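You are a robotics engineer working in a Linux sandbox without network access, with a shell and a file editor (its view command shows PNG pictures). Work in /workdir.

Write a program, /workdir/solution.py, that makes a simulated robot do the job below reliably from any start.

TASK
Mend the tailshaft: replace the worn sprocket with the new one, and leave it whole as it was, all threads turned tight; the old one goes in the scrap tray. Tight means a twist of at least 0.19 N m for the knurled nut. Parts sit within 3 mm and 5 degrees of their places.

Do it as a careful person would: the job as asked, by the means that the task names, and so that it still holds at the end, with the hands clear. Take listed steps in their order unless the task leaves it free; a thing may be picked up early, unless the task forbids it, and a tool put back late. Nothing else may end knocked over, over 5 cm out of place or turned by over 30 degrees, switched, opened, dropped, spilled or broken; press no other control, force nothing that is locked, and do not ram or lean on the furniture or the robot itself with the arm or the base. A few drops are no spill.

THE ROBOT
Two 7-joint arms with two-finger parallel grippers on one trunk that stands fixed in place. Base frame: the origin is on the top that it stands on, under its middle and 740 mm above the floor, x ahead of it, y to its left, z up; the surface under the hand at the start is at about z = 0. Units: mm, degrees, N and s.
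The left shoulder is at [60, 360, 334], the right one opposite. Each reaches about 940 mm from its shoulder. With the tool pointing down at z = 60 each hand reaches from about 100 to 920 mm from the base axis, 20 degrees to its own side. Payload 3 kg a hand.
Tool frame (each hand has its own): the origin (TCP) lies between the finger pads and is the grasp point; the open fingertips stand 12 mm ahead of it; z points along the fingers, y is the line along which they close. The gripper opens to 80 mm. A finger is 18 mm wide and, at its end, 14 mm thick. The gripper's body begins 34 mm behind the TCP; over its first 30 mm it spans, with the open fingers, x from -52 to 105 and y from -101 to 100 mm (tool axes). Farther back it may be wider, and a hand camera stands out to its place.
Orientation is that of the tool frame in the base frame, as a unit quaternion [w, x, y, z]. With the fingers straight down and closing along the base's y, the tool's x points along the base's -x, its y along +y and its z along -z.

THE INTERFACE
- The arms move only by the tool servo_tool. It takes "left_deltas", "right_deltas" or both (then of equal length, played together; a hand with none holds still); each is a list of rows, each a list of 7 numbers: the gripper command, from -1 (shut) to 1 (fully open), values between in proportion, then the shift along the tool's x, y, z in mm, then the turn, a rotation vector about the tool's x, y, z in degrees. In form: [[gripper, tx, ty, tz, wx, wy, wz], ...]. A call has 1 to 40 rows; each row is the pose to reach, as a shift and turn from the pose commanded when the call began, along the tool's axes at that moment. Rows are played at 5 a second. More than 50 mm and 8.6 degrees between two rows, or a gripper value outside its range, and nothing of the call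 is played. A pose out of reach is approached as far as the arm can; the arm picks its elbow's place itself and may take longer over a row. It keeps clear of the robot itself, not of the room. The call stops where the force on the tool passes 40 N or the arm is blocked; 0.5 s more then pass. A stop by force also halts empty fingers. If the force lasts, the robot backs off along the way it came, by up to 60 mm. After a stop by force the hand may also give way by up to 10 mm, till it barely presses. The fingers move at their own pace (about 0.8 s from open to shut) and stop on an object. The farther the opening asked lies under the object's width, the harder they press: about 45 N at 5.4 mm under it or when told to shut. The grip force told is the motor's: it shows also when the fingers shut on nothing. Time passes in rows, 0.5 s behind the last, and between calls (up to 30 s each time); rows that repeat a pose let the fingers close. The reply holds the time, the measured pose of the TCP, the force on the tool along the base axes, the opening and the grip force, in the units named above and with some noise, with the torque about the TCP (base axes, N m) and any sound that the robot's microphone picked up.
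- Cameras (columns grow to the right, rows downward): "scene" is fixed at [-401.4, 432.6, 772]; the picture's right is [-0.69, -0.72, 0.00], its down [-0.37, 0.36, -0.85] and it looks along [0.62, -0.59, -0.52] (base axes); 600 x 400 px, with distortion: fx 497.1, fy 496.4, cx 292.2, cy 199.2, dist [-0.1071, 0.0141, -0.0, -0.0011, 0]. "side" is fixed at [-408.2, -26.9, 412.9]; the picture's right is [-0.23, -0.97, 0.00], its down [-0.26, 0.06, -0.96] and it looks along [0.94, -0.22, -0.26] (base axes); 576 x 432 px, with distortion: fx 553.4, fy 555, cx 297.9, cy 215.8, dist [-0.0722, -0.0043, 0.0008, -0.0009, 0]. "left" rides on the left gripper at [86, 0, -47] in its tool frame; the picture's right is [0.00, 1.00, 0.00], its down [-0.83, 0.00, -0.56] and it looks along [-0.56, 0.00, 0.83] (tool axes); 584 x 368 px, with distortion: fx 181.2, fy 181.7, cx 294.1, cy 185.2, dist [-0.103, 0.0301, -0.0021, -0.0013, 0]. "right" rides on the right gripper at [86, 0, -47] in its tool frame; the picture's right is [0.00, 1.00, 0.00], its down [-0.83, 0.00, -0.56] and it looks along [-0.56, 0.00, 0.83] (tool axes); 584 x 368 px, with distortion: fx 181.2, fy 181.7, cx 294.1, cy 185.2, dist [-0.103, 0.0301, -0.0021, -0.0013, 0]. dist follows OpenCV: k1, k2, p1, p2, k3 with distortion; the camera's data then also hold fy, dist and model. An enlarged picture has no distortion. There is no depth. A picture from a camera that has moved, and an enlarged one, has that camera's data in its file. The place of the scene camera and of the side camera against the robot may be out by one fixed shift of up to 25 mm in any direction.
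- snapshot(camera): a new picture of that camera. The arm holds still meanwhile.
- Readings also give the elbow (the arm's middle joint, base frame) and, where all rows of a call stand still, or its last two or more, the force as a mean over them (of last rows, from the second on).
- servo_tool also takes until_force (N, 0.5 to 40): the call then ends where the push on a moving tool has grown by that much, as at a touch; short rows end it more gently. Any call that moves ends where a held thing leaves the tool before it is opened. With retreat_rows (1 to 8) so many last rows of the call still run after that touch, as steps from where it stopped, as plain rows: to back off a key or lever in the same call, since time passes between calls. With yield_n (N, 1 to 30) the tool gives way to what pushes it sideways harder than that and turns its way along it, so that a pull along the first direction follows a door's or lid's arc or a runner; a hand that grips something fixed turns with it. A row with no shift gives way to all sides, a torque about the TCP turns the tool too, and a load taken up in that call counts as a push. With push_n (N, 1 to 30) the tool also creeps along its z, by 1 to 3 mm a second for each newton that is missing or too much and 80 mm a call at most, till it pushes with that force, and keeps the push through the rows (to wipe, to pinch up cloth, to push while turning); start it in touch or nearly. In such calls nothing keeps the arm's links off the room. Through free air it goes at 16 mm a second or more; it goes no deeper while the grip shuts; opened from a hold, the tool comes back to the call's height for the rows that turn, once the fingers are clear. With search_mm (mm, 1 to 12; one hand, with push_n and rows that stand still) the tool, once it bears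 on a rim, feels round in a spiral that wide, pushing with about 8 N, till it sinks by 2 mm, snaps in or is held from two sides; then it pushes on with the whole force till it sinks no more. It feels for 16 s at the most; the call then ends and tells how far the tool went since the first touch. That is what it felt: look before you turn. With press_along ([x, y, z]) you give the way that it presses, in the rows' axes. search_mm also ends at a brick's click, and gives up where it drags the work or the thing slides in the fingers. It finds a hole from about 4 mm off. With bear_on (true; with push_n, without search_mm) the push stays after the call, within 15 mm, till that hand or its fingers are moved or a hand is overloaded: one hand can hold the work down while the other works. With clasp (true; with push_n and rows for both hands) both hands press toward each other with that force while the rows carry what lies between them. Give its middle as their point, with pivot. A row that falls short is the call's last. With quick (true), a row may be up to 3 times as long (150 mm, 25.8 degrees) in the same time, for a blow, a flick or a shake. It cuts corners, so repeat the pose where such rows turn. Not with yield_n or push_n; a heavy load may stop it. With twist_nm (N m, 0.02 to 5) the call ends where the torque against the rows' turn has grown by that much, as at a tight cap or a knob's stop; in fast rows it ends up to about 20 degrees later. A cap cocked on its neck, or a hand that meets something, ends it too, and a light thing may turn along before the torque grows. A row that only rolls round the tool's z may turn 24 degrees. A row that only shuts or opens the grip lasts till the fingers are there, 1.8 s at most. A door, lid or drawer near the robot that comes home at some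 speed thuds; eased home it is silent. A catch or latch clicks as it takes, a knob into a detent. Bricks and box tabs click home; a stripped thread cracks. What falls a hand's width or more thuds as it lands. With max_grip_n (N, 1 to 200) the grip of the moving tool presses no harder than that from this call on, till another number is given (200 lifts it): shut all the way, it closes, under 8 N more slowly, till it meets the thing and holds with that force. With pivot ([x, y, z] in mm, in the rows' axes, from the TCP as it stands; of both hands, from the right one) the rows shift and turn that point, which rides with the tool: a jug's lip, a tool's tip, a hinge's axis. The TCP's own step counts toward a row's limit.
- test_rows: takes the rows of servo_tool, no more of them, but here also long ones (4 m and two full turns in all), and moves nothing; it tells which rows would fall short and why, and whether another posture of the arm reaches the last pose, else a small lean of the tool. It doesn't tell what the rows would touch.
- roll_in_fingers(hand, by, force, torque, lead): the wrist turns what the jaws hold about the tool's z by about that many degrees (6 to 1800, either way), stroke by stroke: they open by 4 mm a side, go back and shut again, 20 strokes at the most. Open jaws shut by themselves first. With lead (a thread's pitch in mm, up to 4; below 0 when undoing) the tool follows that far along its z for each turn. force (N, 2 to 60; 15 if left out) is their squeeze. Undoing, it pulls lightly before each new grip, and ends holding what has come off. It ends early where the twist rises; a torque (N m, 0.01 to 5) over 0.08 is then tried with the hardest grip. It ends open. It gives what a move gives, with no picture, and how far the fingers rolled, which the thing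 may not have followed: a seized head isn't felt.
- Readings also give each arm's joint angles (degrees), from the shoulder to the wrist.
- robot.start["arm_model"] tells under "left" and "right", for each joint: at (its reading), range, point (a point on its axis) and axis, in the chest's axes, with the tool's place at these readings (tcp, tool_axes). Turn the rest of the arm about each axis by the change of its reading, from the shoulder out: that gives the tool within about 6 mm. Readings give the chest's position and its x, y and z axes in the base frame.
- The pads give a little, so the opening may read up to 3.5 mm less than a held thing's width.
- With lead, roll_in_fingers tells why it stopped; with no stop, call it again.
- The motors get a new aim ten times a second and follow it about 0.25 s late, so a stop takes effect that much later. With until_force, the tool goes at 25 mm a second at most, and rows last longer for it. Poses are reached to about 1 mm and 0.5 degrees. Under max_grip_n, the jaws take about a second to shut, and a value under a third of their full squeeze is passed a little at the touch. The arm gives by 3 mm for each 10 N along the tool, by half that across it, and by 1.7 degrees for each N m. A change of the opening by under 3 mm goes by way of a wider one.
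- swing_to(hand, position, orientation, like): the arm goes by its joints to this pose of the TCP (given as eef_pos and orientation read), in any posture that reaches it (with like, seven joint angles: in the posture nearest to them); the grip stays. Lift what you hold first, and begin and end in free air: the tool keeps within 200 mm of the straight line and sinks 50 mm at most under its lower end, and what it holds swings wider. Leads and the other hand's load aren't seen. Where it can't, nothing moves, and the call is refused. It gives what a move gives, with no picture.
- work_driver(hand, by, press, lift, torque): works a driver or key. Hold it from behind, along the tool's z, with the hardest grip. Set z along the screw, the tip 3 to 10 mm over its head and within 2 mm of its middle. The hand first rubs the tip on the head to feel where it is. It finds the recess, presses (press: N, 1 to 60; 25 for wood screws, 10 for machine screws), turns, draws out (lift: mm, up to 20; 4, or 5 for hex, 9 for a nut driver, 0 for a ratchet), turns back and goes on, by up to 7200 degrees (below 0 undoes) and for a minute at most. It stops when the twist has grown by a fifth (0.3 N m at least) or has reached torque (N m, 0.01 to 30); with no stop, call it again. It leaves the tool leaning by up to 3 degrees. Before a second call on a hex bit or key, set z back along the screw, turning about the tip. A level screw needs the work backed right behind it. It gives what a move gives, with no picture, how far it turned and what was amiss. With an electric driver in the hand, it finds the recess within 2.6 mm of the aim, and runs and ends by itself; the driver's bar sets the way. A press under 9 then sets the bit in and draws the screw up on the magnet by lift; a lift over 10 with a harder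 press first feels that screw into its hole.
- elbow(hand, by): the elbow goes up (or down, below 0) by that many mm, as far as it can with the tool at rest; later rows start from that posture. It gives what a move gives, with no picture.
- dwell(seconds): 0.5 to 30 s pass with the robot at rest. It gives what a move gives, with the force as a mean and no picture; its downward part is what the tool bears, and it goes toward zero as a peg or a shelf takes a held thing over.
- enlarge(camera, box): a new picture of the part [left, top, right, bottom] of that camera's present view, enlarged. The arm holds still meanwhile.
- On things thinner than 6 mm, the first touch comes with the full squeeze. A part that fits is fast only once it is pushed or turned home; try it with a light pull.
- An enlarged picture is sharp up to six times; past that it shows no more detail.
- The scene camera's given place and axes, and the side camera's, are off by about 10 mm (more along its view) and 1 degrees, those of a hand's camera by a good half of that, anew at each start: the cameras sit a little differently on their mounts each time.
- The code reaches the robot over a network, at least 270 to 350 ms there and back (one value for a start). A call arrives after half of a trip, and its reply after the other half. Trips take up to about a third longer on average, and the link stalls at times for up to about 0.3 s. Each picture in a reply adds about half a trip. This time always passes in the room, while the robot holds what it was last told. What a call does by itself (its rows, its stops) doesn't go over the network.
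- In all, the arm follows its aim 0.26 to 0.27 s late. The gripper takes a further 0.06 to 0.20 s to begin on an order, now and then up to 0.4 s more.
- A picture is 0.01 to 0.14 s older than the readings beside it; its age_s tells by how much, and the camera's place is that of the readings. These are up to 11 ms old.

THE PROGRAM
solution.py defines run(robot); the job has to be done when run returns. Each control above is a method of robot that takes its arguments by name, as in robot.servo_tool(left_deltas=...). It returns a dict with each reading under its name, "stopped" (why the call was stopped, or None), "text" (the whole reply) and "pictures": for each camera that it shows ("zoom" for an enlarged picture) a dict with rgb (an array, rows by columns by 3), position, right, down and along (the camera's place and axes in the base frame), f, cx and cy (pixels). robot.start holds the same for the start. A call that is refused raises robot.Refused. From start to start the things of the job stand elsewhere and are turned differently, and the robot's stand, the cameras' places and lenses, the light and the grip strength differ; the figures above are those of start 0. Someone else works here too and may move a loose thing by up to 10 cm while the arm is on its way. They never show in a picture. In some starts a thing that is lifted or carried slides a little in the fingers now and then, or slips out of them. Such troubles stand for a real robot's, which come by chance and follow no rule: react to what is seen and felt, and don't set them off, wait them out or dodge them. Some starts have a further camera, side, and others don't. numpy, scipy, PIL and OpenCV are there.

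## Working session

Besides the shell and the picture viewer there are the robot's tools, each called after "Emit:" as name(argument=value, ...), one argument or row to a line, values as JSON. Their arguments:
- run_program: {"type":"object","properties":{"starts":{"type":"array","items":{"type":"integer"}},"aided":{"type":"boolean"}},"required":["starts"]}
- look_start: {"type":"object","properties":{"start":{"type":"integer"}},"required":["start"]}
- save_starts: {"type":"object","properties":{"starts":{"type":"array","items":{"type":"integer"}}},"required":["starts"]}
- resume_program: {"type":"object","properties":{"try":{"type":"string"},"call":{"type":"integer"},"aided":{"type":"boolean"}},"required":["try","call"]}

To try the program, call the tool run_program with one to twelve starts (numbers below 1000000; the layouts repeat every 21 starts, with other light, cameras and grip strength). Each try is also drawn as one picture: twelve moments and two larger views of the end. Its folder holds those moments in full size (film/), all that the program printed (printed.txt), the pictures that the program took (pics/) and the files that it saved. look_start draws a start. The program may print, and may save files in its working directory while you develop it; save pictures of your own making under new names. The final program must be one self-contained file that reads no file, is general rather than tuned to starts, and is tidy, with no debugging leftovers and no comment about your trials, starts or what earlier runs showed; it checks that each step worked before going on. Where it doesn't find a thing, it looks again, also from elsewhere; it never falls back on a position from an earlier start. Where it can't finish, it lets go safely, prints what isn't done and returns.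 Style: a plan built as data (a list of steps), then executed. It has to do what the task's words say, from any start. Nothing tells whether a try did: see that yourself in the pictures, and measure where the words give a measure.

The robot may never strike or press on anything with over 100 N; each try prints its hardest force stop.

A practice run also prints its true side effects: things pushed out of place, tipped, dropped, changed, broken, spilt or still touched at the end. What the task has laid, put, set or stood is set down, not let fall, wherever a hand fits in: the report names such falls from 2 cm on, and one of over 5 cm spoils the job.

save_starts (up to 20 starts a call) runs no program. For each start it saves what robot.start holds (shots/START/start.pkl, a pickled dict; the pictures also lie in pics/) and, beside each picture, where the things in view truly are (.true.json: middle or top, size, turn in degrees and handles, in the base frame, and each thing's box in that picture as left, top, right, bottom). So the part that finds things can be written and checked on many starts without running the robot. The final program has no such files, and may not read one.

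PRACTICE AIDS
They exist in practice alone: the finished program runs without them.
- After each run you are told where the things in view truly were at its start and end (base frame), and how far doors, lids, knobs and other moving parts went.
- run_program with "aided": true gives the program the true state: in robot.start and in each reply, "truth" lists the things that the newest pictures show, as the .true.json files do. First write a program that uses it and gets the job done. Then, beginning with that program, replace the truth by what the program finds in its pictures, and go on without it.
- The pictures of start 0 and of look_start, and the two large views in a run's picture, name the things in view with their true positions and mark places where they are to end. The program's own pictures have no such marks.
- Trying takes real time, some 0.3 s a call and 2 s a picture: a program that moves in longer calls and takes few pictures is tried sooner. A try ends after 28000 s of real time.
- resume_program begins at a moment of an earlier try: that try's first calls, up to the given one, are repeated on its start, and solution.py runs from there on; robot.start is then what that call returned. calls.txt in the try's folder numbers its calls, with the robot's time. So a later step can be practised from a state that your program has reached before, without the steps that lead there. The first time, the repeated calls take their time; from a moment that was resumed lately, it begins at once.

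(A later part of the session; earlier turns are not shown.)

```bash
cd /workdir; cat src/10_head.py src/15_parts.py src/20_arm.py src/30_room.py
```

```text
"""Mend the tailshaft: strip the shaft, scrap the worn sprocket, fit the new one, rebuild and tighten.

Units are mm, degrees, N and s. A tool pose is (x, y, z, azimuth, tilt): the hand's camera lies
toward the azimuth, and the fingers lean that way by the tilt. Leaning by 45 degrees lets the
tall shaft pass between the gripper's body and its camera.
"""
from collections import namedtuple
from contextlib import suppress
from functools import cached_property
from itertools import islice

import cv2
import numpy as np
from scipy import ndimage, optimize
from scipy.spatial.transform import Rotation

UP = np.array([0.0, 0.0, 1.0])
HANDS = ("left", "right")


class Trouble(Exception):
    """A step did not work; the message says what was seen or felt."""


class Lost(Trouble):
    """A thing is nowhere to be seen."""


def wrap(angle, period=360.0):
    return (np.asarray(angle) + period / 2) % period - period / 2


def heading(angle):
    a = np.radians(angle)
    return np.stack([np.cos(a), np.sin(a)], -1)


def bearing_of(vector):
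    vector = np.asarray(vector)
    return np.degrees(np.arctan2(vector[..., 1], vector[..., 0]))


def to_local(xy, place):
    """Plane points in the frame of place = (x, y, yaw)."""
    c, s = heading(place[2])
    dx, dy = xy[..., 0] - place[0], xy[..., 1] - place[1]
    return c * dx + s * dy, c * dy - s * dx


def from_local(points, place):
    """Points (..., 3) of a thing that stands at place = (x, y, yaw), in the base frame."""
    place = np.asarray(place, float)
    a = np.radians(place[..., 2:3])
    x, y, z = np.moveaxis(np.asarray(points, float), -1, 0)
    px = place[..., 0:1] + np.cos(a) * x - np.sin(a) * y
    py = place[..., 1:2] + np.sin(a) * x + np.cos(a) * y
    return np.stack([px, py, z + 0 * px], -1)


def placed(points, place):
    """The same for place = (x, y, z, yaw)."""
    return from_local(points, place[..., [0, 1, 3]]) + place[..., None, 2:3] * UP


def other(hand):
    return "left" if hand == "right" else "right"


# ---------------------------------------------------------------- the parts

# bore: its radius, or half its side where it is square. seat: height of the part's underside on the shaft.
Part = namedtuple("Part", "radius height bore square seat")
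NUT, COLLAR, BEARING, SLEEVE = "knurled nut", "thrust collar", "shaft bearing", "spacer sleeve"
DISC, WORN, NEW = "guide disc", "worn sprocket", "new sprocket"
TRAY, SHAFT, BENCH, LEAFLET = "scrap tray", "tailshaft", "bench", "leaflet"
PARTS = {
    NUT: Part(17.6, 15.3, 6.7, False, 114.5),
    COLLAR: Part(13.0, 8.0, 7.7, False, 106.0),
    BEARING: Part(17.5, 12.0, 8.1, False, 94.0),
    SLEEVE: Part(14.0, 16.0, 7.7, False, 78.0),
    DISC: Part(28.0, 12.0, 9.3, True, 66.0),
    WORN: Part(35.0, 28.0, 9.3, True, 38.0),
    NEW: Part(35.0, 28.0, 9.3, True, 38.0),
}
PLATE_TOP, SHOULDER, SHAFT_TOP, THREAD_START, PITCH = 10.0, 75.5, 130.0, 124.7, 1.75
HUB_RADIUS, TEETH_TOP, TOOTH_ANGLE = 20.7, 20.0, 30.0
TRAY_HALF, TRAY_RIM, TRAY_FLOOR = (75.0, 60.0), 30.0, 4.0
LEAFLET_HALF, LEAFLET_SECTION = 210.0, np.array([[-96.5, 0], [38, 265], [96.5, 0]])  # a tent of card

# tips: how far the fingers' lowest corner stays over the part's underside.
# period: the jaws meet the part alike after a turn of so many degrees.
Grasp = namedtuple("Grasp", "tilt tips width period fits_shaft")


def grasps_of(name):
    """The ways to hold a part, the best first."""
    part = PARTS[name]
    width = 2 * part.radius
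    if name in (WORN, NEW):
        return ([Grasp(45, 6.5, width, TOOTH_ANGLE, True)]
                + [Grasp(tilt, TEETH_TOP + 1.2, 2 * HUB_RADIUS, 5, False) for tilt in (0, 20, 35, 45, 55)])
    if part.square:
        return [Grasp(tilt, 1.6, width, 5, tilt == 45) for tilt in (45, 0, 20)]
    tips = max(1.5, SHAFT_TOP - 43.5 - part.seat)
    return [Grasp(0, tips, width, 5, True)] + [Grasp(tilt, 1.5, width, 5, False) for tilt in (20, 40)]


def opening_for(grasp):
    return min(80.0, grasp.width + 16)


def grip_offset(grasp):
    """The middle of the part's underside from the TCP: toward the azimuth, to its left, up."""
    c, s = heading(grasp.tilt)
    return np.array([max(0.0, 12.5 * s - 9 * c), 0.0, -(grasp.tips + 12 * c + 9 * s)])


def holding_poses(place, azimuths, tilt, offset):
    """The tool poses (n, 5) that have a part so held at place = (x, y, z, yaw)."""
    azimuths = np.atleast_1d(azimuths).astype(float)
    turns = np.stack([0 * azimuths, 0 * azimuths, azimuths], -1)
    position = place[:3] - from_local(offset[None], turns)[:, 0]
    return np.column_stack([position, azimuths, np.full_like(azimuths, tilt)])


def part_balls(name, tilt, offset):
    """Balls over a held part, in the tool frame."""
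    part = PARTS[name]
    size = min(part.height / 2 + 2, part.radius)
    ring = (part.radius - size + 2) * heading(np.arange(0, 360, 45))
    centres = np.column_stack([ring, np.full(8, part.height / 2)]) + offset
    return np.column_stack([centres @ tool_axes([0, 0, 0, 0, tilt]), np.full(8, size)])


# ---------------------------------------------------------------- the arms

BASE = {"left": np.array([60.0, 360.0, 1.0]), "right": np.array([60.0, -360.0, 1.0])}
SIGN = {"left": np.array([-1.0, 1, -1, 1, -1, 1, -1]), "right": np.ones(7)}
Q_MIN = np.array([-164.0, -99, -164, 6, -164, -33, -209])
Q_MAX = np.array([164.0, 99, 164, 174, 164, 179, 119])
# With all joints at zero an arm stands straight up; its joints turn about z and y in turn.
JOINT_POINT = np.array([[0, 0, 333], [0, 0, 333], [0, 0, 333], [82.5, 0, 649],
                        [0, 0, 1033], [0, 0, 1033], [-88, 0, 1033]])
JOINT_AXIS = np.array([[0.0, j % 2, 1 - j % 2] for j in range(7)])
TCP_AT_ZERO = np.array([-88.0, 0.0, 1240.0])
# Balls that cover the right arm in that posture: link, x, y, z, radius. The left arm is its mirror image.
# The last five are the hand, roughly.
ARM_BALLS = np.array([
    [0, 0, 0, 170, 62], [0, 0, -20, 245, 60], [0, 0, -72, 333, 58], [0, 0, -25, 333, 58],
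    [1, 0, 72, 333, 58], [1, 0, 25, 333, 58], [1, 0, 20, 425, 60], [1, 0, 0, 500, 58],
    [2, 10, 0, 565, 58], [2, 82, 58, 649, 55], [2, 55, 30, 620, 55],
    [3, 82, -58, 649, 55], [3, 40, -25, 690, 55], [3, 0, 0, 745, 56],
    [4, 0, 0, 805, 56], [4, 0, 45, 855, 45], [4, 0, 78, 905, 33], [4, 0, 90, 960, 33],
    [4, 0, 82, 1033, 49], [4, 0, 35, 1033, 49],
    [5, 0, 0, 1033, 50], [5, -45, 0, 1025, 48], [5, -88, 0, 995, 48], [5, -88, 0, 1045, 48],
    [6, -88, 0, 1100, 46], [6, -88, 65, 1118, 26], [6, -88, -65, 1118, 26],
    [6, -88, 0, 1180, 42], [6, -88, 66, 1180, 40], [6, -88, -66, 1180, 40], [6, -88, 0, 1230, 35],
    [6, 4, 0, 1185, 22]], float)
BALL_LINK = ARM_BALLS[:, 0].astype(int)
ARM_RADII = ARM_BALLS[:, 4]
INNER, OUTER, FREE_LINKS = slice(0, 9), slice(18, None), slice(8, -5)
# Balls over the gripper's body, its block and its camera, in the tool frame: x, y, z, radius.
HAND_BALLS = np.array(
    [[x, y, -42, 9] for x in (-12, 12) for y in np.linspace(-93, 93, 9)]
    + [[0, y, -75, 25] for y in np.linspace(-78, 78, 5)]
    + [[-46, y, z, 9] for y in (-10, 10) for z in (-40, -66)]
    + [[92, 0, -55, 21], [65, 0, -76, 9], [42, 0, -88, 9]], float)
CAMERA_AT = np.array([86.0, 0, -47])


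def finger_balls(width):
    return np.array([[0, s * (width / 2 + y), z, r] for s in (-1, 1)
                     for y, z, r in ((6, 3, 9), (10, -12, 9), (18, -27, 10))], float)


def tool_axes(pose):
    """Rotation matrices (..., 3, 3) of poses (..., 5)."""
    pose = np.asarray(pose, float)
    a, t = np.radians(pose[..., 3]), np.radians(pose[..., 4])
    ca, sa, ct, st = np.cos(a), np.sin(a), np.cos(t), np.sin(t)
    rows = [[ct * ca, sa, st * ca], [ct * sa, -ca, st * sa], [st, 0 * st, -ct]]
    return np.stack([np.stack(r, -1) for r in rows], -2)


def pose_from(position, axes):
    azimuth = np.degrees(np.arctan2(axes[0, 1], -axes[1, 1]))
    return np.array([*position, azimuth, np.degrees(np.arctan2(axes[2, 0], -axes[2, 2]))])


def turned(frame, joint, angle):
    """frame (..., 3, 3) turned by angle (radians) about that joint's own axis."""
    i, j = (2, 0) if joint % 2 else (0, 1)
    c, s = np.cos(angle)[..., None], np.sin(angle)[..., None]
    out = frame.copy()
    out[..., i] = c * frame[..., i] + s * frame[..., j]
    out[..., j] = c * frame[..., j] - s * frame[..., i]
    return out


def link_frames(hand, q):
    """Axes (..., 7, 3, 3) and joint points (..., 7, 3) of the links for joint angles (..., 7)."""
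    q = np.radians(np.asarray(q) * SIGN[hand])
    frame = np.broadcast_to(np.eye(3), q.shape[:-1] + (3, 3))
    point, last, frames, points = BASE[hand], np.zeros(3), [], []
    for j in range(7):
        point = point + frame @ (JOINT_POINT[j] - last)
        frame, last = turned(frame, j, q[..., j]), JOINT_POINT[j]
        frames.append(frame)
        points.append(point)
    return np.stack(frames, -3), np.stack(points, -2)


def tool_place(frames, points):
    axes = frames[..., 6, :, :]
    return points[..., 6, :] + axes @ (TCP_AT_ZERO - JOINT_POINT[6]), axes


def arm_centres(hand, q):
    frames, points = link_frames(hand, q)
    offsets = (ARM_BALLS[:, 1:4] - JOINT_POINT[BALL_LINK]) * [1, SIGN[hand][0], 1]
    return points[..., BALL_LINK, :] + np.einsum("...kab,kb->...ka", frames[..., BALL_LINK, :, :], offsets)


def tool_centres(position, axes, balls):
    return position[..., None, :] + balls[:, :3] @ np.swapaxes(axes, -1, -2)


def follow(hand, q, positions, goals):
    """Joint angles (n, m, 7) along tool places (n, m), by least joint motion as the robot does it.

    NaN from where a path cannot be followed.
    """
    path, lost = [], np.zeros(len(q), bool)
    for k in range(positions.shape[1]):
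        for _ in range(3):
            frames, points = link_frames(hand, q)
            position, axes = tool_place(frames, points)
            twist = 0.5 * np.cross(axes, goals[:, k], axis=1).sum(2)
            error = np.concatenate([(positions[:, k] - position) / 1000, twist], 1)
            spin = np.einsum("njab,jb->nja", frames, JOINT_AXIS) * SIGN[hand][:, None]
            columns = np.concatenate([np.cross(spin, position[:, None] - points) / 1000, spin], 2)
            gram = np.swapaxes(columns, 1, 2) @ columns + 2e-5 * np.eye(6)
            step = np.degrees(columns @ np.linalg.solve(gram, error[..., None]))[..., 0]
            q = q + step * np.minimum(1, 15 / (np.abs(step).max(1, keepdims=True) + 1e-9))
        lost |= np.abs(step).max(1) > 1
        path.append(np.where(lost[:, None], np.nan, q))
    return np.stack(path, 1)


def joint_room(q):
    """Degrees left to the nearest joint limit; NaN counts as none."""
    return np.nan_to_num(np.minimum(q - Q_MIN, Q_MAX - q).min(-1), nan=-99.0)


def postures(hand, poses):
    """All postures (n, m, 7) that reach poses (n, 5), over the last joint's range; NaN where none."""
    upper, fore = np.hypot(82.5, 316), np.hypot(82.5, 384)
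    q7 = np.radians(np.arange(Q_MIN[6] + 6, Q_MAX[6] - 5, 3.0)) * SIGN[hand][6] + np.zeros((len(poses), 1))
    frame6 = turned(np.broadcast_to(tool_axes(poses)[:, None], q7.shape + (3, 3)), 6, -q7)
    reach = poses[:, None, :3] - frame6 @ (TCP_AT_ZERO - JOINT_POINT[5]) - BASE[hand] - JOINT_POINT[0]
    span = np.linalg.norm(reach, axis=-1)
    u, found = reach / span[..., None], []
    with np.errstate(invalid="ignore", divide="ignore"):
        q4 = (np.arctan2(82.5, 316) + np.arctan2(82.5, 384)
              + np.arccos((span ** 2 - upper ** 2 - fore ** 2) / (2 * upper * fore)))
        lean = q4 - np.arctan2(82.5 - 82.5 * np.cos(q4) + 384 * np.sin(q4),
                               316 + 82.5 * np.sin(q4) + 384 * np.cos(q4))
        along = (u * frame6[..., 1]).sum(-1)
        across = frame6[..., 1] - along[..., None] * u
        size = np.linalg.norm(across, axis=-1)
        across, c = across / size[..., None], -along / (np.tan(lean) * size)
        for swivel in (1, -1):
            e = c[..., None] * across + swivel * np.sqrt(1 - c * c)[..., None] * np.cross(u, across)
            forearm, hinge = np.cos(lean)[..., None] * u + np.sin(lean)[..., None] * e, np.cross(u, e)
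            frame4 = np.stack([np.cross(hinge, forearm), hinge, forearm], -1)
            frame3, m = turned(frame4, 3, -q4), np.swapaxes(frame4, -1, -2) @ frame6
            q5, q6 = np.arctan2(-m[..., 0, 1], m[..., 1, 1]), np.arctan2(-m[..., 2, 0], m[..., 2, 2])
            for s in (1, -1):
                found.append(np.stack([np.arctan2(s * frame3[..., 1, 2], s * frame3[..., 0, 2]),
                                       s * np.arccos(np.clip(frame3[..., 2, 2], -1, 1)),
                                       np.arctan2(s * frame3[..., 2, 1], -s * frame3[..., 2, 0]),
                                       q4, q5, q6, q7], -1))
    return np.degrees(np.concatenate(found, 1)) * SIGN[hand]


# ---------------------------------------------------------------- the room

CELL = 5.0
GRID = np.stack(np.meshgrid(np.arange(-700, 1100, CELL), np.arange(-1100, 1100, CELL), indexing="ij"), -1)
TALL = 280.0  # taken as the height of whatever hides a large piece of the bench
# Upright solids: x, y, yaw, half length, half width, rounding, top.
TRUNK = np.array([[0, 0, 0, 0, 0, 51, 44], [0, 0, 0, 27, 27, 8, 58], [-19, 0, 0, 90, 21, 5, 110],
                  [18, 360, 0, 64, 45, 50, 40], [18, -360, 0, 64, 45, 50, 40],
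                  [22, 360, 0, 38, 14, 68, 145], [22, -360, 0, 38, 14, 68, 145]], float)
POLE_FOOT, POLE_AXIS, POLE_RADIUS = np.array([27.0, 0, 0]), np.array([-0.196, 0, 0.9806]), 24.0
MAST_BALLS = np.array([[*(POLE_FOOT + POLE_AXIS * s), 32] for s in range(110, 900, 25)] + [[0, 0, 25, 58]]
                      + [[x, 0, 100, 35] for x in range(-110, 61, 28)])


def on_grid(field, points):
    cells = (points[..., :2] - GRID[0, 0]) / CELL
    flat = ndimage.map_coordinates(field, cells.reshape(-1, 2).T, order=1, mode="nearest")
    return flat.reshape(points.shape[:-1])


def distance_from(mask):
    """Signed distance (mm) of each cell from the cells of a mask."""
    outer, inner = (cv2.distanceTransform(m.astype(np.uint8), cv2.DIST_L2, 5) for m in (~mask, mask))
    return CELL * np.clip(np.where(mask, 0.5 - inner, outer - 0.5), -400, 400)


def hull_of(points):
    """The mask of the cells within the convex hull of the points."""
    mask = np.zeros(GRID.shape[:2], np.uint8)
    if len(points):
        cells = np.round((points - GRID[0, 0]) / CELL).astype(np.int32)[:, ::-1]
        cv2.fillConvexPoly(mask, cv2.convexHull(cells), 1)
    return mask > 0


def beyond(first, second):
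    """Signed distance from a corner, given the signed distances from its two sides."""
    return np.hypot(np.maximum(first, 0), np.maximum(second, 0)) + np.minimum(np.maximum(first, second), 0)


def beside_solids(points, solids):
    """Level distances (..., m) of points from upright solids."""
    c, s = heading(solids[:, 2]).T
    dx, dy = points[..., 0:1] - solids[:, 0], points[..., 1:2] - solids[:, 1]
    along, across = np.abs(c * dx + s * dy) - solids[:, 3], np.abs(c * dy - s * dx) - solids[:, 4]
    return beyond(along, across) - solids[:, 5]


def from_solids(points, solids):
    return beyond(beside_solids(points, solids), points[..., 2:3] - solids[:, 6]).min(-1)


def from_pole(points):
    offset = points - POLE_FOOT
    return np.linalg.norm(offset - (offset @ POLE_AXIS)[..., None] * POLE_AXIS, axis=-1) - POLE_RADIUS


def from_leaflet(points, place):
    """Distance from the leaflet, a tent of card that stands at place = (x, y, yaw)."""
    x, y = to_local(points, place)
    slopes = []
    for foot, ridge in zip(LEAFLET_SECTION, LEAFLET_SECTION[1:]):
        dy, dz = (ridge - foot) / np.linalg.norm(ridge - foot)
        slopes.append(dy * (points[..., 2] - foot[1]) - dz * (y - foot[0]))
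    return beyond(np.abs(x) - LEAFLET_HALF, np.maximum.reduce(slopes + [points[..., 2] - LEAFLET_SECTION[1, 1]]))


def between_balls(centres, radii, others, other_radii):
    """The least gap (...) between two sets of balls."""
    square = ((centres ** 2).sum(-1)[..., None] + (others ** 2).sum(-1)[..., None, :]
              - 2 * centres @ np.swapaxes(others, -1, -2))
    return (np.sqrt(np.maximum(square, 0)) - radii[:, None] - other_radii).min((-1, -2))


class Room:
    """What is known of the surroundings. Gaps are in mm beyond the margins that must be kept."""

    def __init__(self, joints):
        self.places = {}  # name -> (x, y, z of the underside, yaw)
        self.lost = set()  # things that may not be at those places
        self.taken = []  # spots on the bench where something was felt
        self.leaflet = None
        self.seen_low = np.zeros(GRID.shape[:2], bool)
        ring = heading(np.arange(0, 360, 30))
        self.indoors = [BASE[hand][:2] + 250 * ring for hand in HANDS]
        for hand in HANDS:
            centres = arm_centres(hand, joints[hand])
            self.indoors.append((centres[:, None, :2] + ARM_RADII[:, None, None] * ring).reshape(-1, 2))
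        self.under_robot = beside_solids(GRID, TRUNK).min(-1)
        self.add_view(self.seen_low)

    def add_view(self, low):
        """Take in the cells that a picture shows to hold nothing tall."""
        self.seen_low = self.seen_low | low
        hidden = ~self.seen_low & (self.under_robot > 30)
        if self.leaflet is not None:
            x, y = to_local(GRID, self.leaflet)
            hidden &= (np.abs(x) > LEAFLET_HALF + 30) | (y < LEAFLET_SECTION[0, 0] - 30) | (y > LEAFLET_SECTION[1, 0])
        core = distance_from(hidden) < -55
        self.from_tall = distance_from(hidden & (distance_from(core) < 85))
        patches, _ = ndimage.label(distance_from(self.seen_low) < -10)
        bench = GRID[(patches > 0) & (np.bincount(patches.ravel())[patches] > (120 / CELL) ** 2)]
        self.off_bench = distance_from(hull_of(bench))
        self.from_walls = distance_from(~hull_of(np.vstack(self.indoors + [bench])))

    def vacant(self, name):
        """The cells of the bench that no other known thing takes up."""
        free = beside_solids(GRID, self.solids([name])).min(-1) > 5
        if self.leaflet is not None:
            free &= from_leaflet(np.dstack([GRID, 0 * GRID[..., 0]]), self.leaflet) > 0
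        return free & (self.off_bench < 0)

    def set_shaft(self, middle, yaw):
        """Note where the shaft stands, whole and with the worn sprocket on it."""
        self.places[SHAFT] = np.array([*middle, 0, yaw])
        self.places.update({name: np.array([*middle, PARTS[name].seat, yaw]) for name in PARTS if name != NEW})

    def solids_of(self, name):
        x, y, z, yaw = self.places[name]
        if name == SHAFT:
            return [[x, y, 0, 0, 0, 9, SHAFT_TOP], [x, y, 0, 0, 0, 30, 38],
                    [x, y, yaw, 50, 38, 0, 12], [x, y, yaw, 76, 14, 0, 14]]
        if name == TRAY:
            a, b = TRAY_HALF
            sides = from_local([[a - 4, 0, 0], [4 - a, 0, 0], [0, b - 4, 0], [0, 4 - b, 0]], (x, y, yaw))
            return [[*side[:2], yaw, *half, 4, TRAY_RIM]
                    for side, half in zip(sides, [(0, b - 4)] * 2 + [(a - 4, 0)] * 2)]
        return [[x, y, 0, 0, 0, PARTS[name].radius, z + PARTS[name].height]]

    def solids(self, skip=()):
        return np.vstack([TRUNK] + [self.solids_of(name) for name in self.places if name not in skip])

    def at_shaft(self, place):
        return SHAFT in self.places and bool(np.hypot(*(place - self.places[SHAFT])[:2]) < 8)

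    def on_shaft(self, name):
        return name in self.places and self.at_shaft(self.places[name])

    def in_tray(self, place):
        return bool((np.abs(to_local(place, self.places[TRAY][[0, 1, 3]])) < TRAY_HALF).all())

    def stack(self):
        """The shaft and the parts on it."""
        return [name for name in self.places if self.on_shaft(name)]

    def ball_gap(self, centres, radii, solids):
        tall = beyond(on_grid(self.from_tall, centres), centres[..., 2] - TALL) - 8
        nearest = np.minimum.reduce([tall, on_grid(self.from_walls, centres), from_pole(centres) - 4,
                                     from_solids(centres, solids) - 3])
        if self.leaflet is not None:
            nearest = np.minimum(nearest, from_leaflet(centres, self.leaflet) - 9)
        return (nearest - radii).min(-1)

    def tool_gap(self, position, axes, balls, skip=()):
        return self.ball_gap(tool_centres(position, axes, balls), balls[:, 3], self.solids(skip))

    def arm_gap(self, hand, q, other_joints):
        """The gap round an arm's links: to the room, to the other arm and to itself."""
        centres = arm_centres(hand, q)
        links, radii = centres[..., FREE_LINKS, :], ARM_RADII[FREE_LINKS] + 12
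        solids = self.solids()
        others = arm_centres(other(hand), other_joints)
        return np.minimum.reduce([
            self.ball_gap(links, radii, solids[solids[:, 6] > 45]),
            (links[..., 2] - radii).min(-1) - 35,
            (from_pole(centres) - ARM_RADII).min(-1) - 25,
            between_balls(centres, ARM_RADII, others, ARM_RADII) - 30,
            between_balls(centres[..., OUTER, :], ARM_RADII[OUTER],
                          centres[..., INNER, :], ARM_RADII[INNER]) - 25])

    def whole_gap(self, hand, q, balls, other_joints):
        position, axes = tool_place(*link_frames(hand, q))
        over_bench = (tool_centres(position, axes, balls)[..., 2] - balls[:, 3]).min(-1) - 12
        return np.minimum.reduce([self.arm_gap(hand, q, other_joints), over_bench,
                                  self.tool_gap(position, axes, balls)])

    def free_spots(self, name):
        """Places on the bare bench for a part, the handiest first."""
        radius, spots = PARTS[name].radius, GRID[::4, ::4].reshape(-1, 2)
        from_shaft = np.hypot(*(spots - self.places[SHAFT][:2]).T)
        spots, from_shaft = spots[from_shaft < 600], from_shaft[from_shaft < 600]
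        solids = self.solids([name])
        if TRAY in self.places:
            solids = np.vstack([solids, [*self.places[TRAY][[0, 1, 3]], *TRAY_HALF, 0, TRAY_RIM]])
        solids = np.vstack([solids] + [[*spot, 0, 0, 0, 50, TRAY_RIM] for spot in self.taken])
        beside = beside_solids(spots, solids) - radius
        high = np.minimum(beside[:, solids[:, 6] > 45].min(1), on_grid(self.from_tall, spots) - radius)
        bare = np.minimum(beside.min(1), on_grid(distance_from(~self.seen_low), spots) - radius + 15)
        cost = from_shaft + 2 * np.maximum(0, 130 - high) + 3 * np.maximum(0, 50 - bare)
        if name != NEW and NEW in self.places and not self.on_shaft(NEW):
            cost += np.maximum(0, 150 - np.hypot(*(spots - self.places[NEW][:2]).T))
        chosen = []
        for spot in spots[np.argsort(cost)][(bare > 25)[np.argsort(cost)]]:
            if all(np.hypot(*(spot - earlier)) > 45 for earlier in chosen):
                chosen.append(spot)
                yield np.array([*spot, 0.0, 0.0])
```

```bash
cd /workdir; cat src/40_plan.py src/50_motion.py
```

```text
# ---------------------------------------------------------------- choosing postures and ways

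# A working pose, and the posture from which the hand comes straight down to it by rise.
Stance = namedtuple("Stance", "cost hand pose rise joints")


def raised(pose, by):
    return np.asarray(pose, float) + np.multiply.outer(by, [0, 0, 1, 0, 0])


def tool_balls(width):
    return np.vstack([HAND_BALLS, finger_balls(width)])


def awkwardness(q, gap):
    """A cost for postures that are near a limit or near an obstacle; infinite where they won't do."""
    room = joint_room(q)
    cost = np.maximum(0, 22 - room) + 0.8 * np.maximum(0, 30 - gap)
    return np.where((room > 3) & (gap > 0), cost, np.inf)


class Planner:
    def __init__(self, room, arms):
        self.room, self.arms = room, arms
        self.rest = {}  # the posture in which each arm is out of the other's way
        self.refused = []  # stances that the robot could not take
        self.random = np.random.default_rng(0)

    def other_joints(self, hand):
        return self.rest.get(other(hand), self.arms.joints(other(hand)))

    def posture_cost(self, hand, q):
        cost, sound = np.full(q.shape[:-1], np.inf), joint_room(q) > 3
        if sound.any():
            gap = self.room.arm_gap(hand, q[sound], self.other_joints(hand))
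            cost[sound] = awkwardness(q[sound], gap)
        return cost

    def refusal_cost(self, hand, poses):
        cost = np.zeros(len(poses))
        for stance in self.refused:
            here = np.linalg.norm(poses[:, :3] - stance.pose[:3], axis=1) < 30
            turn = np.abs(wrap(poses[:, 3] - stance.pose[3])) + np.abs(poses[:, 4] - stance.pose[4])
            cost += here * (stance.hand == hand) * np.where(turn < 8, 1e6, np.maximum(0, 45 - turn))
        return np.where(cost < 1e6, cost, np.inf)

    def stances(self, hand, poses, rise, balls, skip=()):
        """A stance for each of the poses that has one, the best first."""
        line = raised(poses[:, None], np.linspace(0, rise, 2 + int(rise // 30)))
        gap = self.room.tool_gap(line[..., :3], tool_axes(line), balls, skip).min(1)
        crowding = np.where(gap > 0, 0.8 * np.maximum(0, 20 - gap), np.inf) + self.refusal_cost(hand, poses)
        open_ways = np.nonzero(np.isfinite(crowding))[0]
        if not len(open_ways):
            return []
        open_ways = open_ways[::-(-len(open_ways) // 24)]
        line, crowding = line[open_ways], crowding[open_ways]
        q = postures(hand, line[:, 0])
        effort = (0.06 * np.abs(q - self.arms.joints(hand)).max(-1)
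                  + 0.05 * np.abs(q[..., 2]) + 0.03 * np.abs(q[..., 4]))
        first = np.nan_to_num(self.posture_cost(hand, q) + effort, nan=np.inf, posinf=np.inf)
        order = np.argsort(first, axis=1)[:, [0, 4, 12]]
        i, k = np.nonzero(np.isfinite(np.take_along_axis(first, order, 1)))
        if not len(i):
            return []
        j = order[i, k]
        path = follow(hand, q[i, j], line[i, :, :3], tool_axes(line[i]))
        cost = self.posture_cost(hand, path).max(1) + effort[i, j] + crowding[i]
        best = {}
        for n in np.argsort(cost)[:np.isfinite(cost).sum()]:
            best.setdefault(i[n], Stance(cost[n], hand, line[i[n], 0], rise, path[n, -1]))
        return list(best.values())

    def roll(self, hand, position, rise):
        """The widest sweep of the upright hand about a point: a stance at its middle, and half its angle."""
        poses = np.array([[*position, azimuth, 0] for azimuth in range(0, 360, 15)], float)
        balls, stack, turns = tool_balls(50), self.room.stack(), np.arange(0, 85, 6.0)
        found = self.stances(hand, poses, rise, balls, stack)
        if not found:
            return None, 0
        poses, q = np.array([s.pose for s in found]), np.array([s.joints for s in found])
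        line = raised(poses[:, None], np.linspace(rise, 0, 3))
        q, worst = follow(hand, q, line[..., :3], tool_axes(line))[:, -1], 0
        for way in (1, -1):
            arc = poses[:, None] + np.multiply.outer(way * turns, [0, 0, 0, 1, 0])
            path = follow(hand, np.nan_to_num(q), arc[..., :3], tool_axes(arc))
            gap = self.room.tool_gap(arc[..., :3], tool_axes(arc), balls, stack)
            cost = np.where(gap > 2, self.posture_cost(hand, path), np.inf)
            worst = np.maximum(worst, np.maximum.accumulate(cost, 1))
        total = worst + 2500 / (turns + 0.1) + 0.3 * np.array([s.cost for s in found])[:, None]
        i, k = np.unravel_index(np.argmin(total), total.shape)
        return (found[i]._replace(cost=total[i, k]), turns[k]) if np.isfinite(total[i, k]) else (None, 0)

    def choose_rest(self, hand, work):
        """A posture that keeps this arm far from the work points."""
        low, high = [-160, -25, -20, 25, -20, 20, -120], [160, 25, 20, 150, 20, 120, 60]
        q = self.random.uniform(low, high, (1500, 7))
        gap = self.room.whole_gap(hand, q, tool_balls(80), self.arms.joints(other(hand)))
        centres = arm_centres(hand, q)[:, 7:]
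        apart = between_balls(centres, ARM_RADII[7:], work, np.zeros(len(work)))
        effort = 0.25 * np.abs(q - self.arms.joints(hand)).max(-1)
        self.rest[hand] = q[np.argmax(np.minimum(apart, 330) + 4 * np.minimum(gap, 30) - effort)]

    def swings_clear(self, hand, starts, ends, balls, count):
        """Which straight joint paths (n, 7) keep their distance, and the robot's rules for a swing."""
        share = np.linspace(0, 1, count)
        q = starts[:, None] + share[:, None] * (ends - starts)[:, None]
        gap = self.room.whole_gap(hand, q, balls, self.arms.joints(other(hand)))
        growth = 0.15 * np.abs(ends - starts).max(1, keepdims=True)
        needed = np.minimum(12, np.minimum(gap[:, :1] + growth * share, gap[:, -1:] + growth * (1 - share)))
        tool = tool_place(*link_frames(hand, q))[0]
        chord = tool[:, :1] + share[:, None] * (tool[:, -1:] - tool[:, :1])
        return ((gap >= needed - 3).all(1) & (np.linalg.norm(tool - chord, axis=-1).max(1) < 170)
                & (tool[..., 2].min(1) > tool[:, [0, -1], 2].min(1) - 35))

    def routes(self, hand, goal, balls):
        """Lists of postures that lead to the goal by straight joint paths, the quickest first."""
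        start = self.arms.joints(hand)

        def sound(route):
            legs = zip([start] + route, route)
            return all(self.swings_clear(hand, a[None], b[None], balls, 4 + int(np.abs(a - b).max() / 1.5))[0]
                       for a, b in legs)

        if sound([goal]):
            yield [goal]
        ends = np.array([start, goal])
        position, axes = tool_place(*link_frames(hand, ends))
        heights = np.multiply.outer(np.arange(40, 401, 40), UP)
        lifted = follow(hand, ends, position[:, None] + heights, np.repeat(axes[:, None], len(heights), 1))
        anchors = np.vstack([ends, lifted.reshape(-1, 7)])
        anchors = anchors[joint_room(anchors) > 0]
        for spread, count in ((12, 120), (35, 400)):
            pairs = anchors[self.random.integers(len(anchors), size=(2, count))]
            share = self.random.uniform(size=(count, 1))
            mixed = share * pairs[0] + (1 - share) * pairs[1] + self.random.normal(0, spread, (count, 7))
            vias = np.vstack([anchors[2:], np.clip(mixed, Q_MIN + 8, Q_MAX - 8)])
            vias = vias[self.room.whole_gap(hand, vias, balls, self.arms.joints(other(hand))) > 8]
            if not len(vias):
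                continue
            out, home = (vias[self.swings_clear(hand, 0 * vias + end, vias, balls, 8)] for end in ends)
            length = (np.linalg.norm(out - start, axis=1)[:, None] + np.linalg.norm(home - goal, axis=1))
            between = np.linalg.norm(out[:, None] - home, axis=2)
            order = np.argsort(length + between + 60 * (between > 0), axis=None)
            for some in np.split(order[:640], [40, 240]):
                i, j = np.unravel_index(some, length.shape) if len(some) else ([], [])
                if not len(i):
                    break
                clear = self.swings_clear(hand, out[i], home[j], balls, 8)
                for a, b in list(zip(i[clear], j[clear]))[:12]:
                    route = [out[a], home[b], goal] if between[a, b] > 0 else [out[a], goal]
                    if sound(route):
                        yield route


# ---------------------------------------------------------------- talking to the robot

class Arms:
    """Sends moves, and keeps the newest readings and the pose that each hand was last told."""

    def __init__(self, robot):
        self.robot, self.reply = robot, robot.start
        self.aim = {hand: self.place(hand) for hand in HANDS}
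        self.opening = {hand: 80.0 for hand in HANDS}

    def call(self, method, **arguments):
        reply = getattr(self.robot, method)(**arguments)
        if "left_eef_pos" in reply:
            self.reply = reply
        return reply

    def joints(self, hand):
        return np.array(self.reply[f"{hand}_joint angles"], float)

    def width(self, hand):
        return self.reply[f"{hand}_gripper_width"]

    def place(self, hand):
        w, x, y, z = self.reply[f"{hand}_orientation"]
        return np.array(self.reply[f"{hand}_eef_pos"], float), Rotation.from_quat([x, y, z, w]).as_matrix()

    def pose(self, hand):
        return pose_from(*self.place(hand))

    def aimed(self, hand):
        return pose_from(*self.aim[hand])

    def rows(self, hand, poses, openings=None):
        position, axes = self.aim[hand]
        grips = np.clip(np.full(len(poses), self.opening[hand] if openings is None else openings) / 40 - 1, -1, 1)
        turns = Rotation.from_matrix(axes.T @ tool_axes(poses)).as_rotvec(degrees=True)
        return np.column_stack([grips, (poses[:, :3] - position) @ axes, turns]).round(4).tolist()

    def line_to(self, hand, pose, step):
        start = self.aimed(hand)
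        change = pose - start
        change[3] = wrap(change[3])
        count = int(np.ceil(max(np.linalg.norm(change[:3]) / step, np.abs(change[3:]).sum() / 8, 1)))
        return start + np.multiply.outer(np.linspace(0, 1, min(count, 38) + 1)[1:], change)

    def play(self, hand, poses, openings=None, **options):
        """Go through the poses; gives the reason if the hand did not get to the last one."""
        reply = self.call("servo_tool", **{f"{hand}_deltas": self.rows(hand, poses, openings)}, **options)
        stop = reply["stopped"] or ("out of reach" if "out of reach" in reply["text"] else None)
        self.aim[hand] = poses[-1, :3], tool_axes(poses[-1])
        if openings is not None:
            self.opening[hand] = openings[-1]
        if stop and "on the row's line" in stop and np.ptp(poses[:, [0, 1, 3]], axis=0).max() < 0.5:
            self.aim[hand] = np.append(poses[-1, :2], self.pose(hand)[2]), self.aim[hand][1]
        elif stop or "push_n" in options or "yield_n" in options:
            self.aim[hand] = self.place(hand)
        return stop

    def glide(self, hand, pose, step=25.0, settle=0, **options):
        poses = self.line_to(hand, pose, step)
        return self.play(hand, np.vstack([poses] + [poses[-1]] * settle), **options)

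    def can_glide(self, hand, pose):
        rows = self.rows(hand, self.line_to(hand, pose, 40.0))
        return "fall short" not in self.call("test_rows", **{f"{hand}_deltas": rows})["text"]

    def set_jaws(self, hand, opening, **options):
        self.opening[hand] = float(min(opening, 80.0))
        self.play(hand, self.aimed(hand)[None], **options)

    def twist(self, hand, angle, torque):
        """Turn the nut on by an angle, or till it is tight; gives the reason for a stop."""
        reply = self.call("roll_in_fingers", hand=hand, by=float(angle), force=25, lead=PITCH, torque=torque)
        self.aim[hand], self.opening[hand] = self.place(hand), self.width(hand)
        return reply["stopped"]

    def swing(self, hand, joints, pose=None):
        """Go by the joints to a posture; pose is where exactly its tool is meant to be."""
        position, axes = tool_place(*link_frames(hand, joints)) if pose is None else (pose[:3], tool_axes(pose))
        x, y, z, w = Rotation.from_matrix(axes).as_quat().tolist()
        try:
            self.call("swing_to", hand=hand, position=position.tolist(), orientation=[w, x, y, z],
                      like=joints.tolist())
        except self.robot.Refused:
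            return False
        arrived = not self.reply["stopped"] and np.linalg.norm(self.place(hand)[0] - position) < 5
        self.aim[hand] = (position, axes) if arrived else self.place(hand)
        return arrived and np.abs(self.joints(hand) - joints).max() < 15
```

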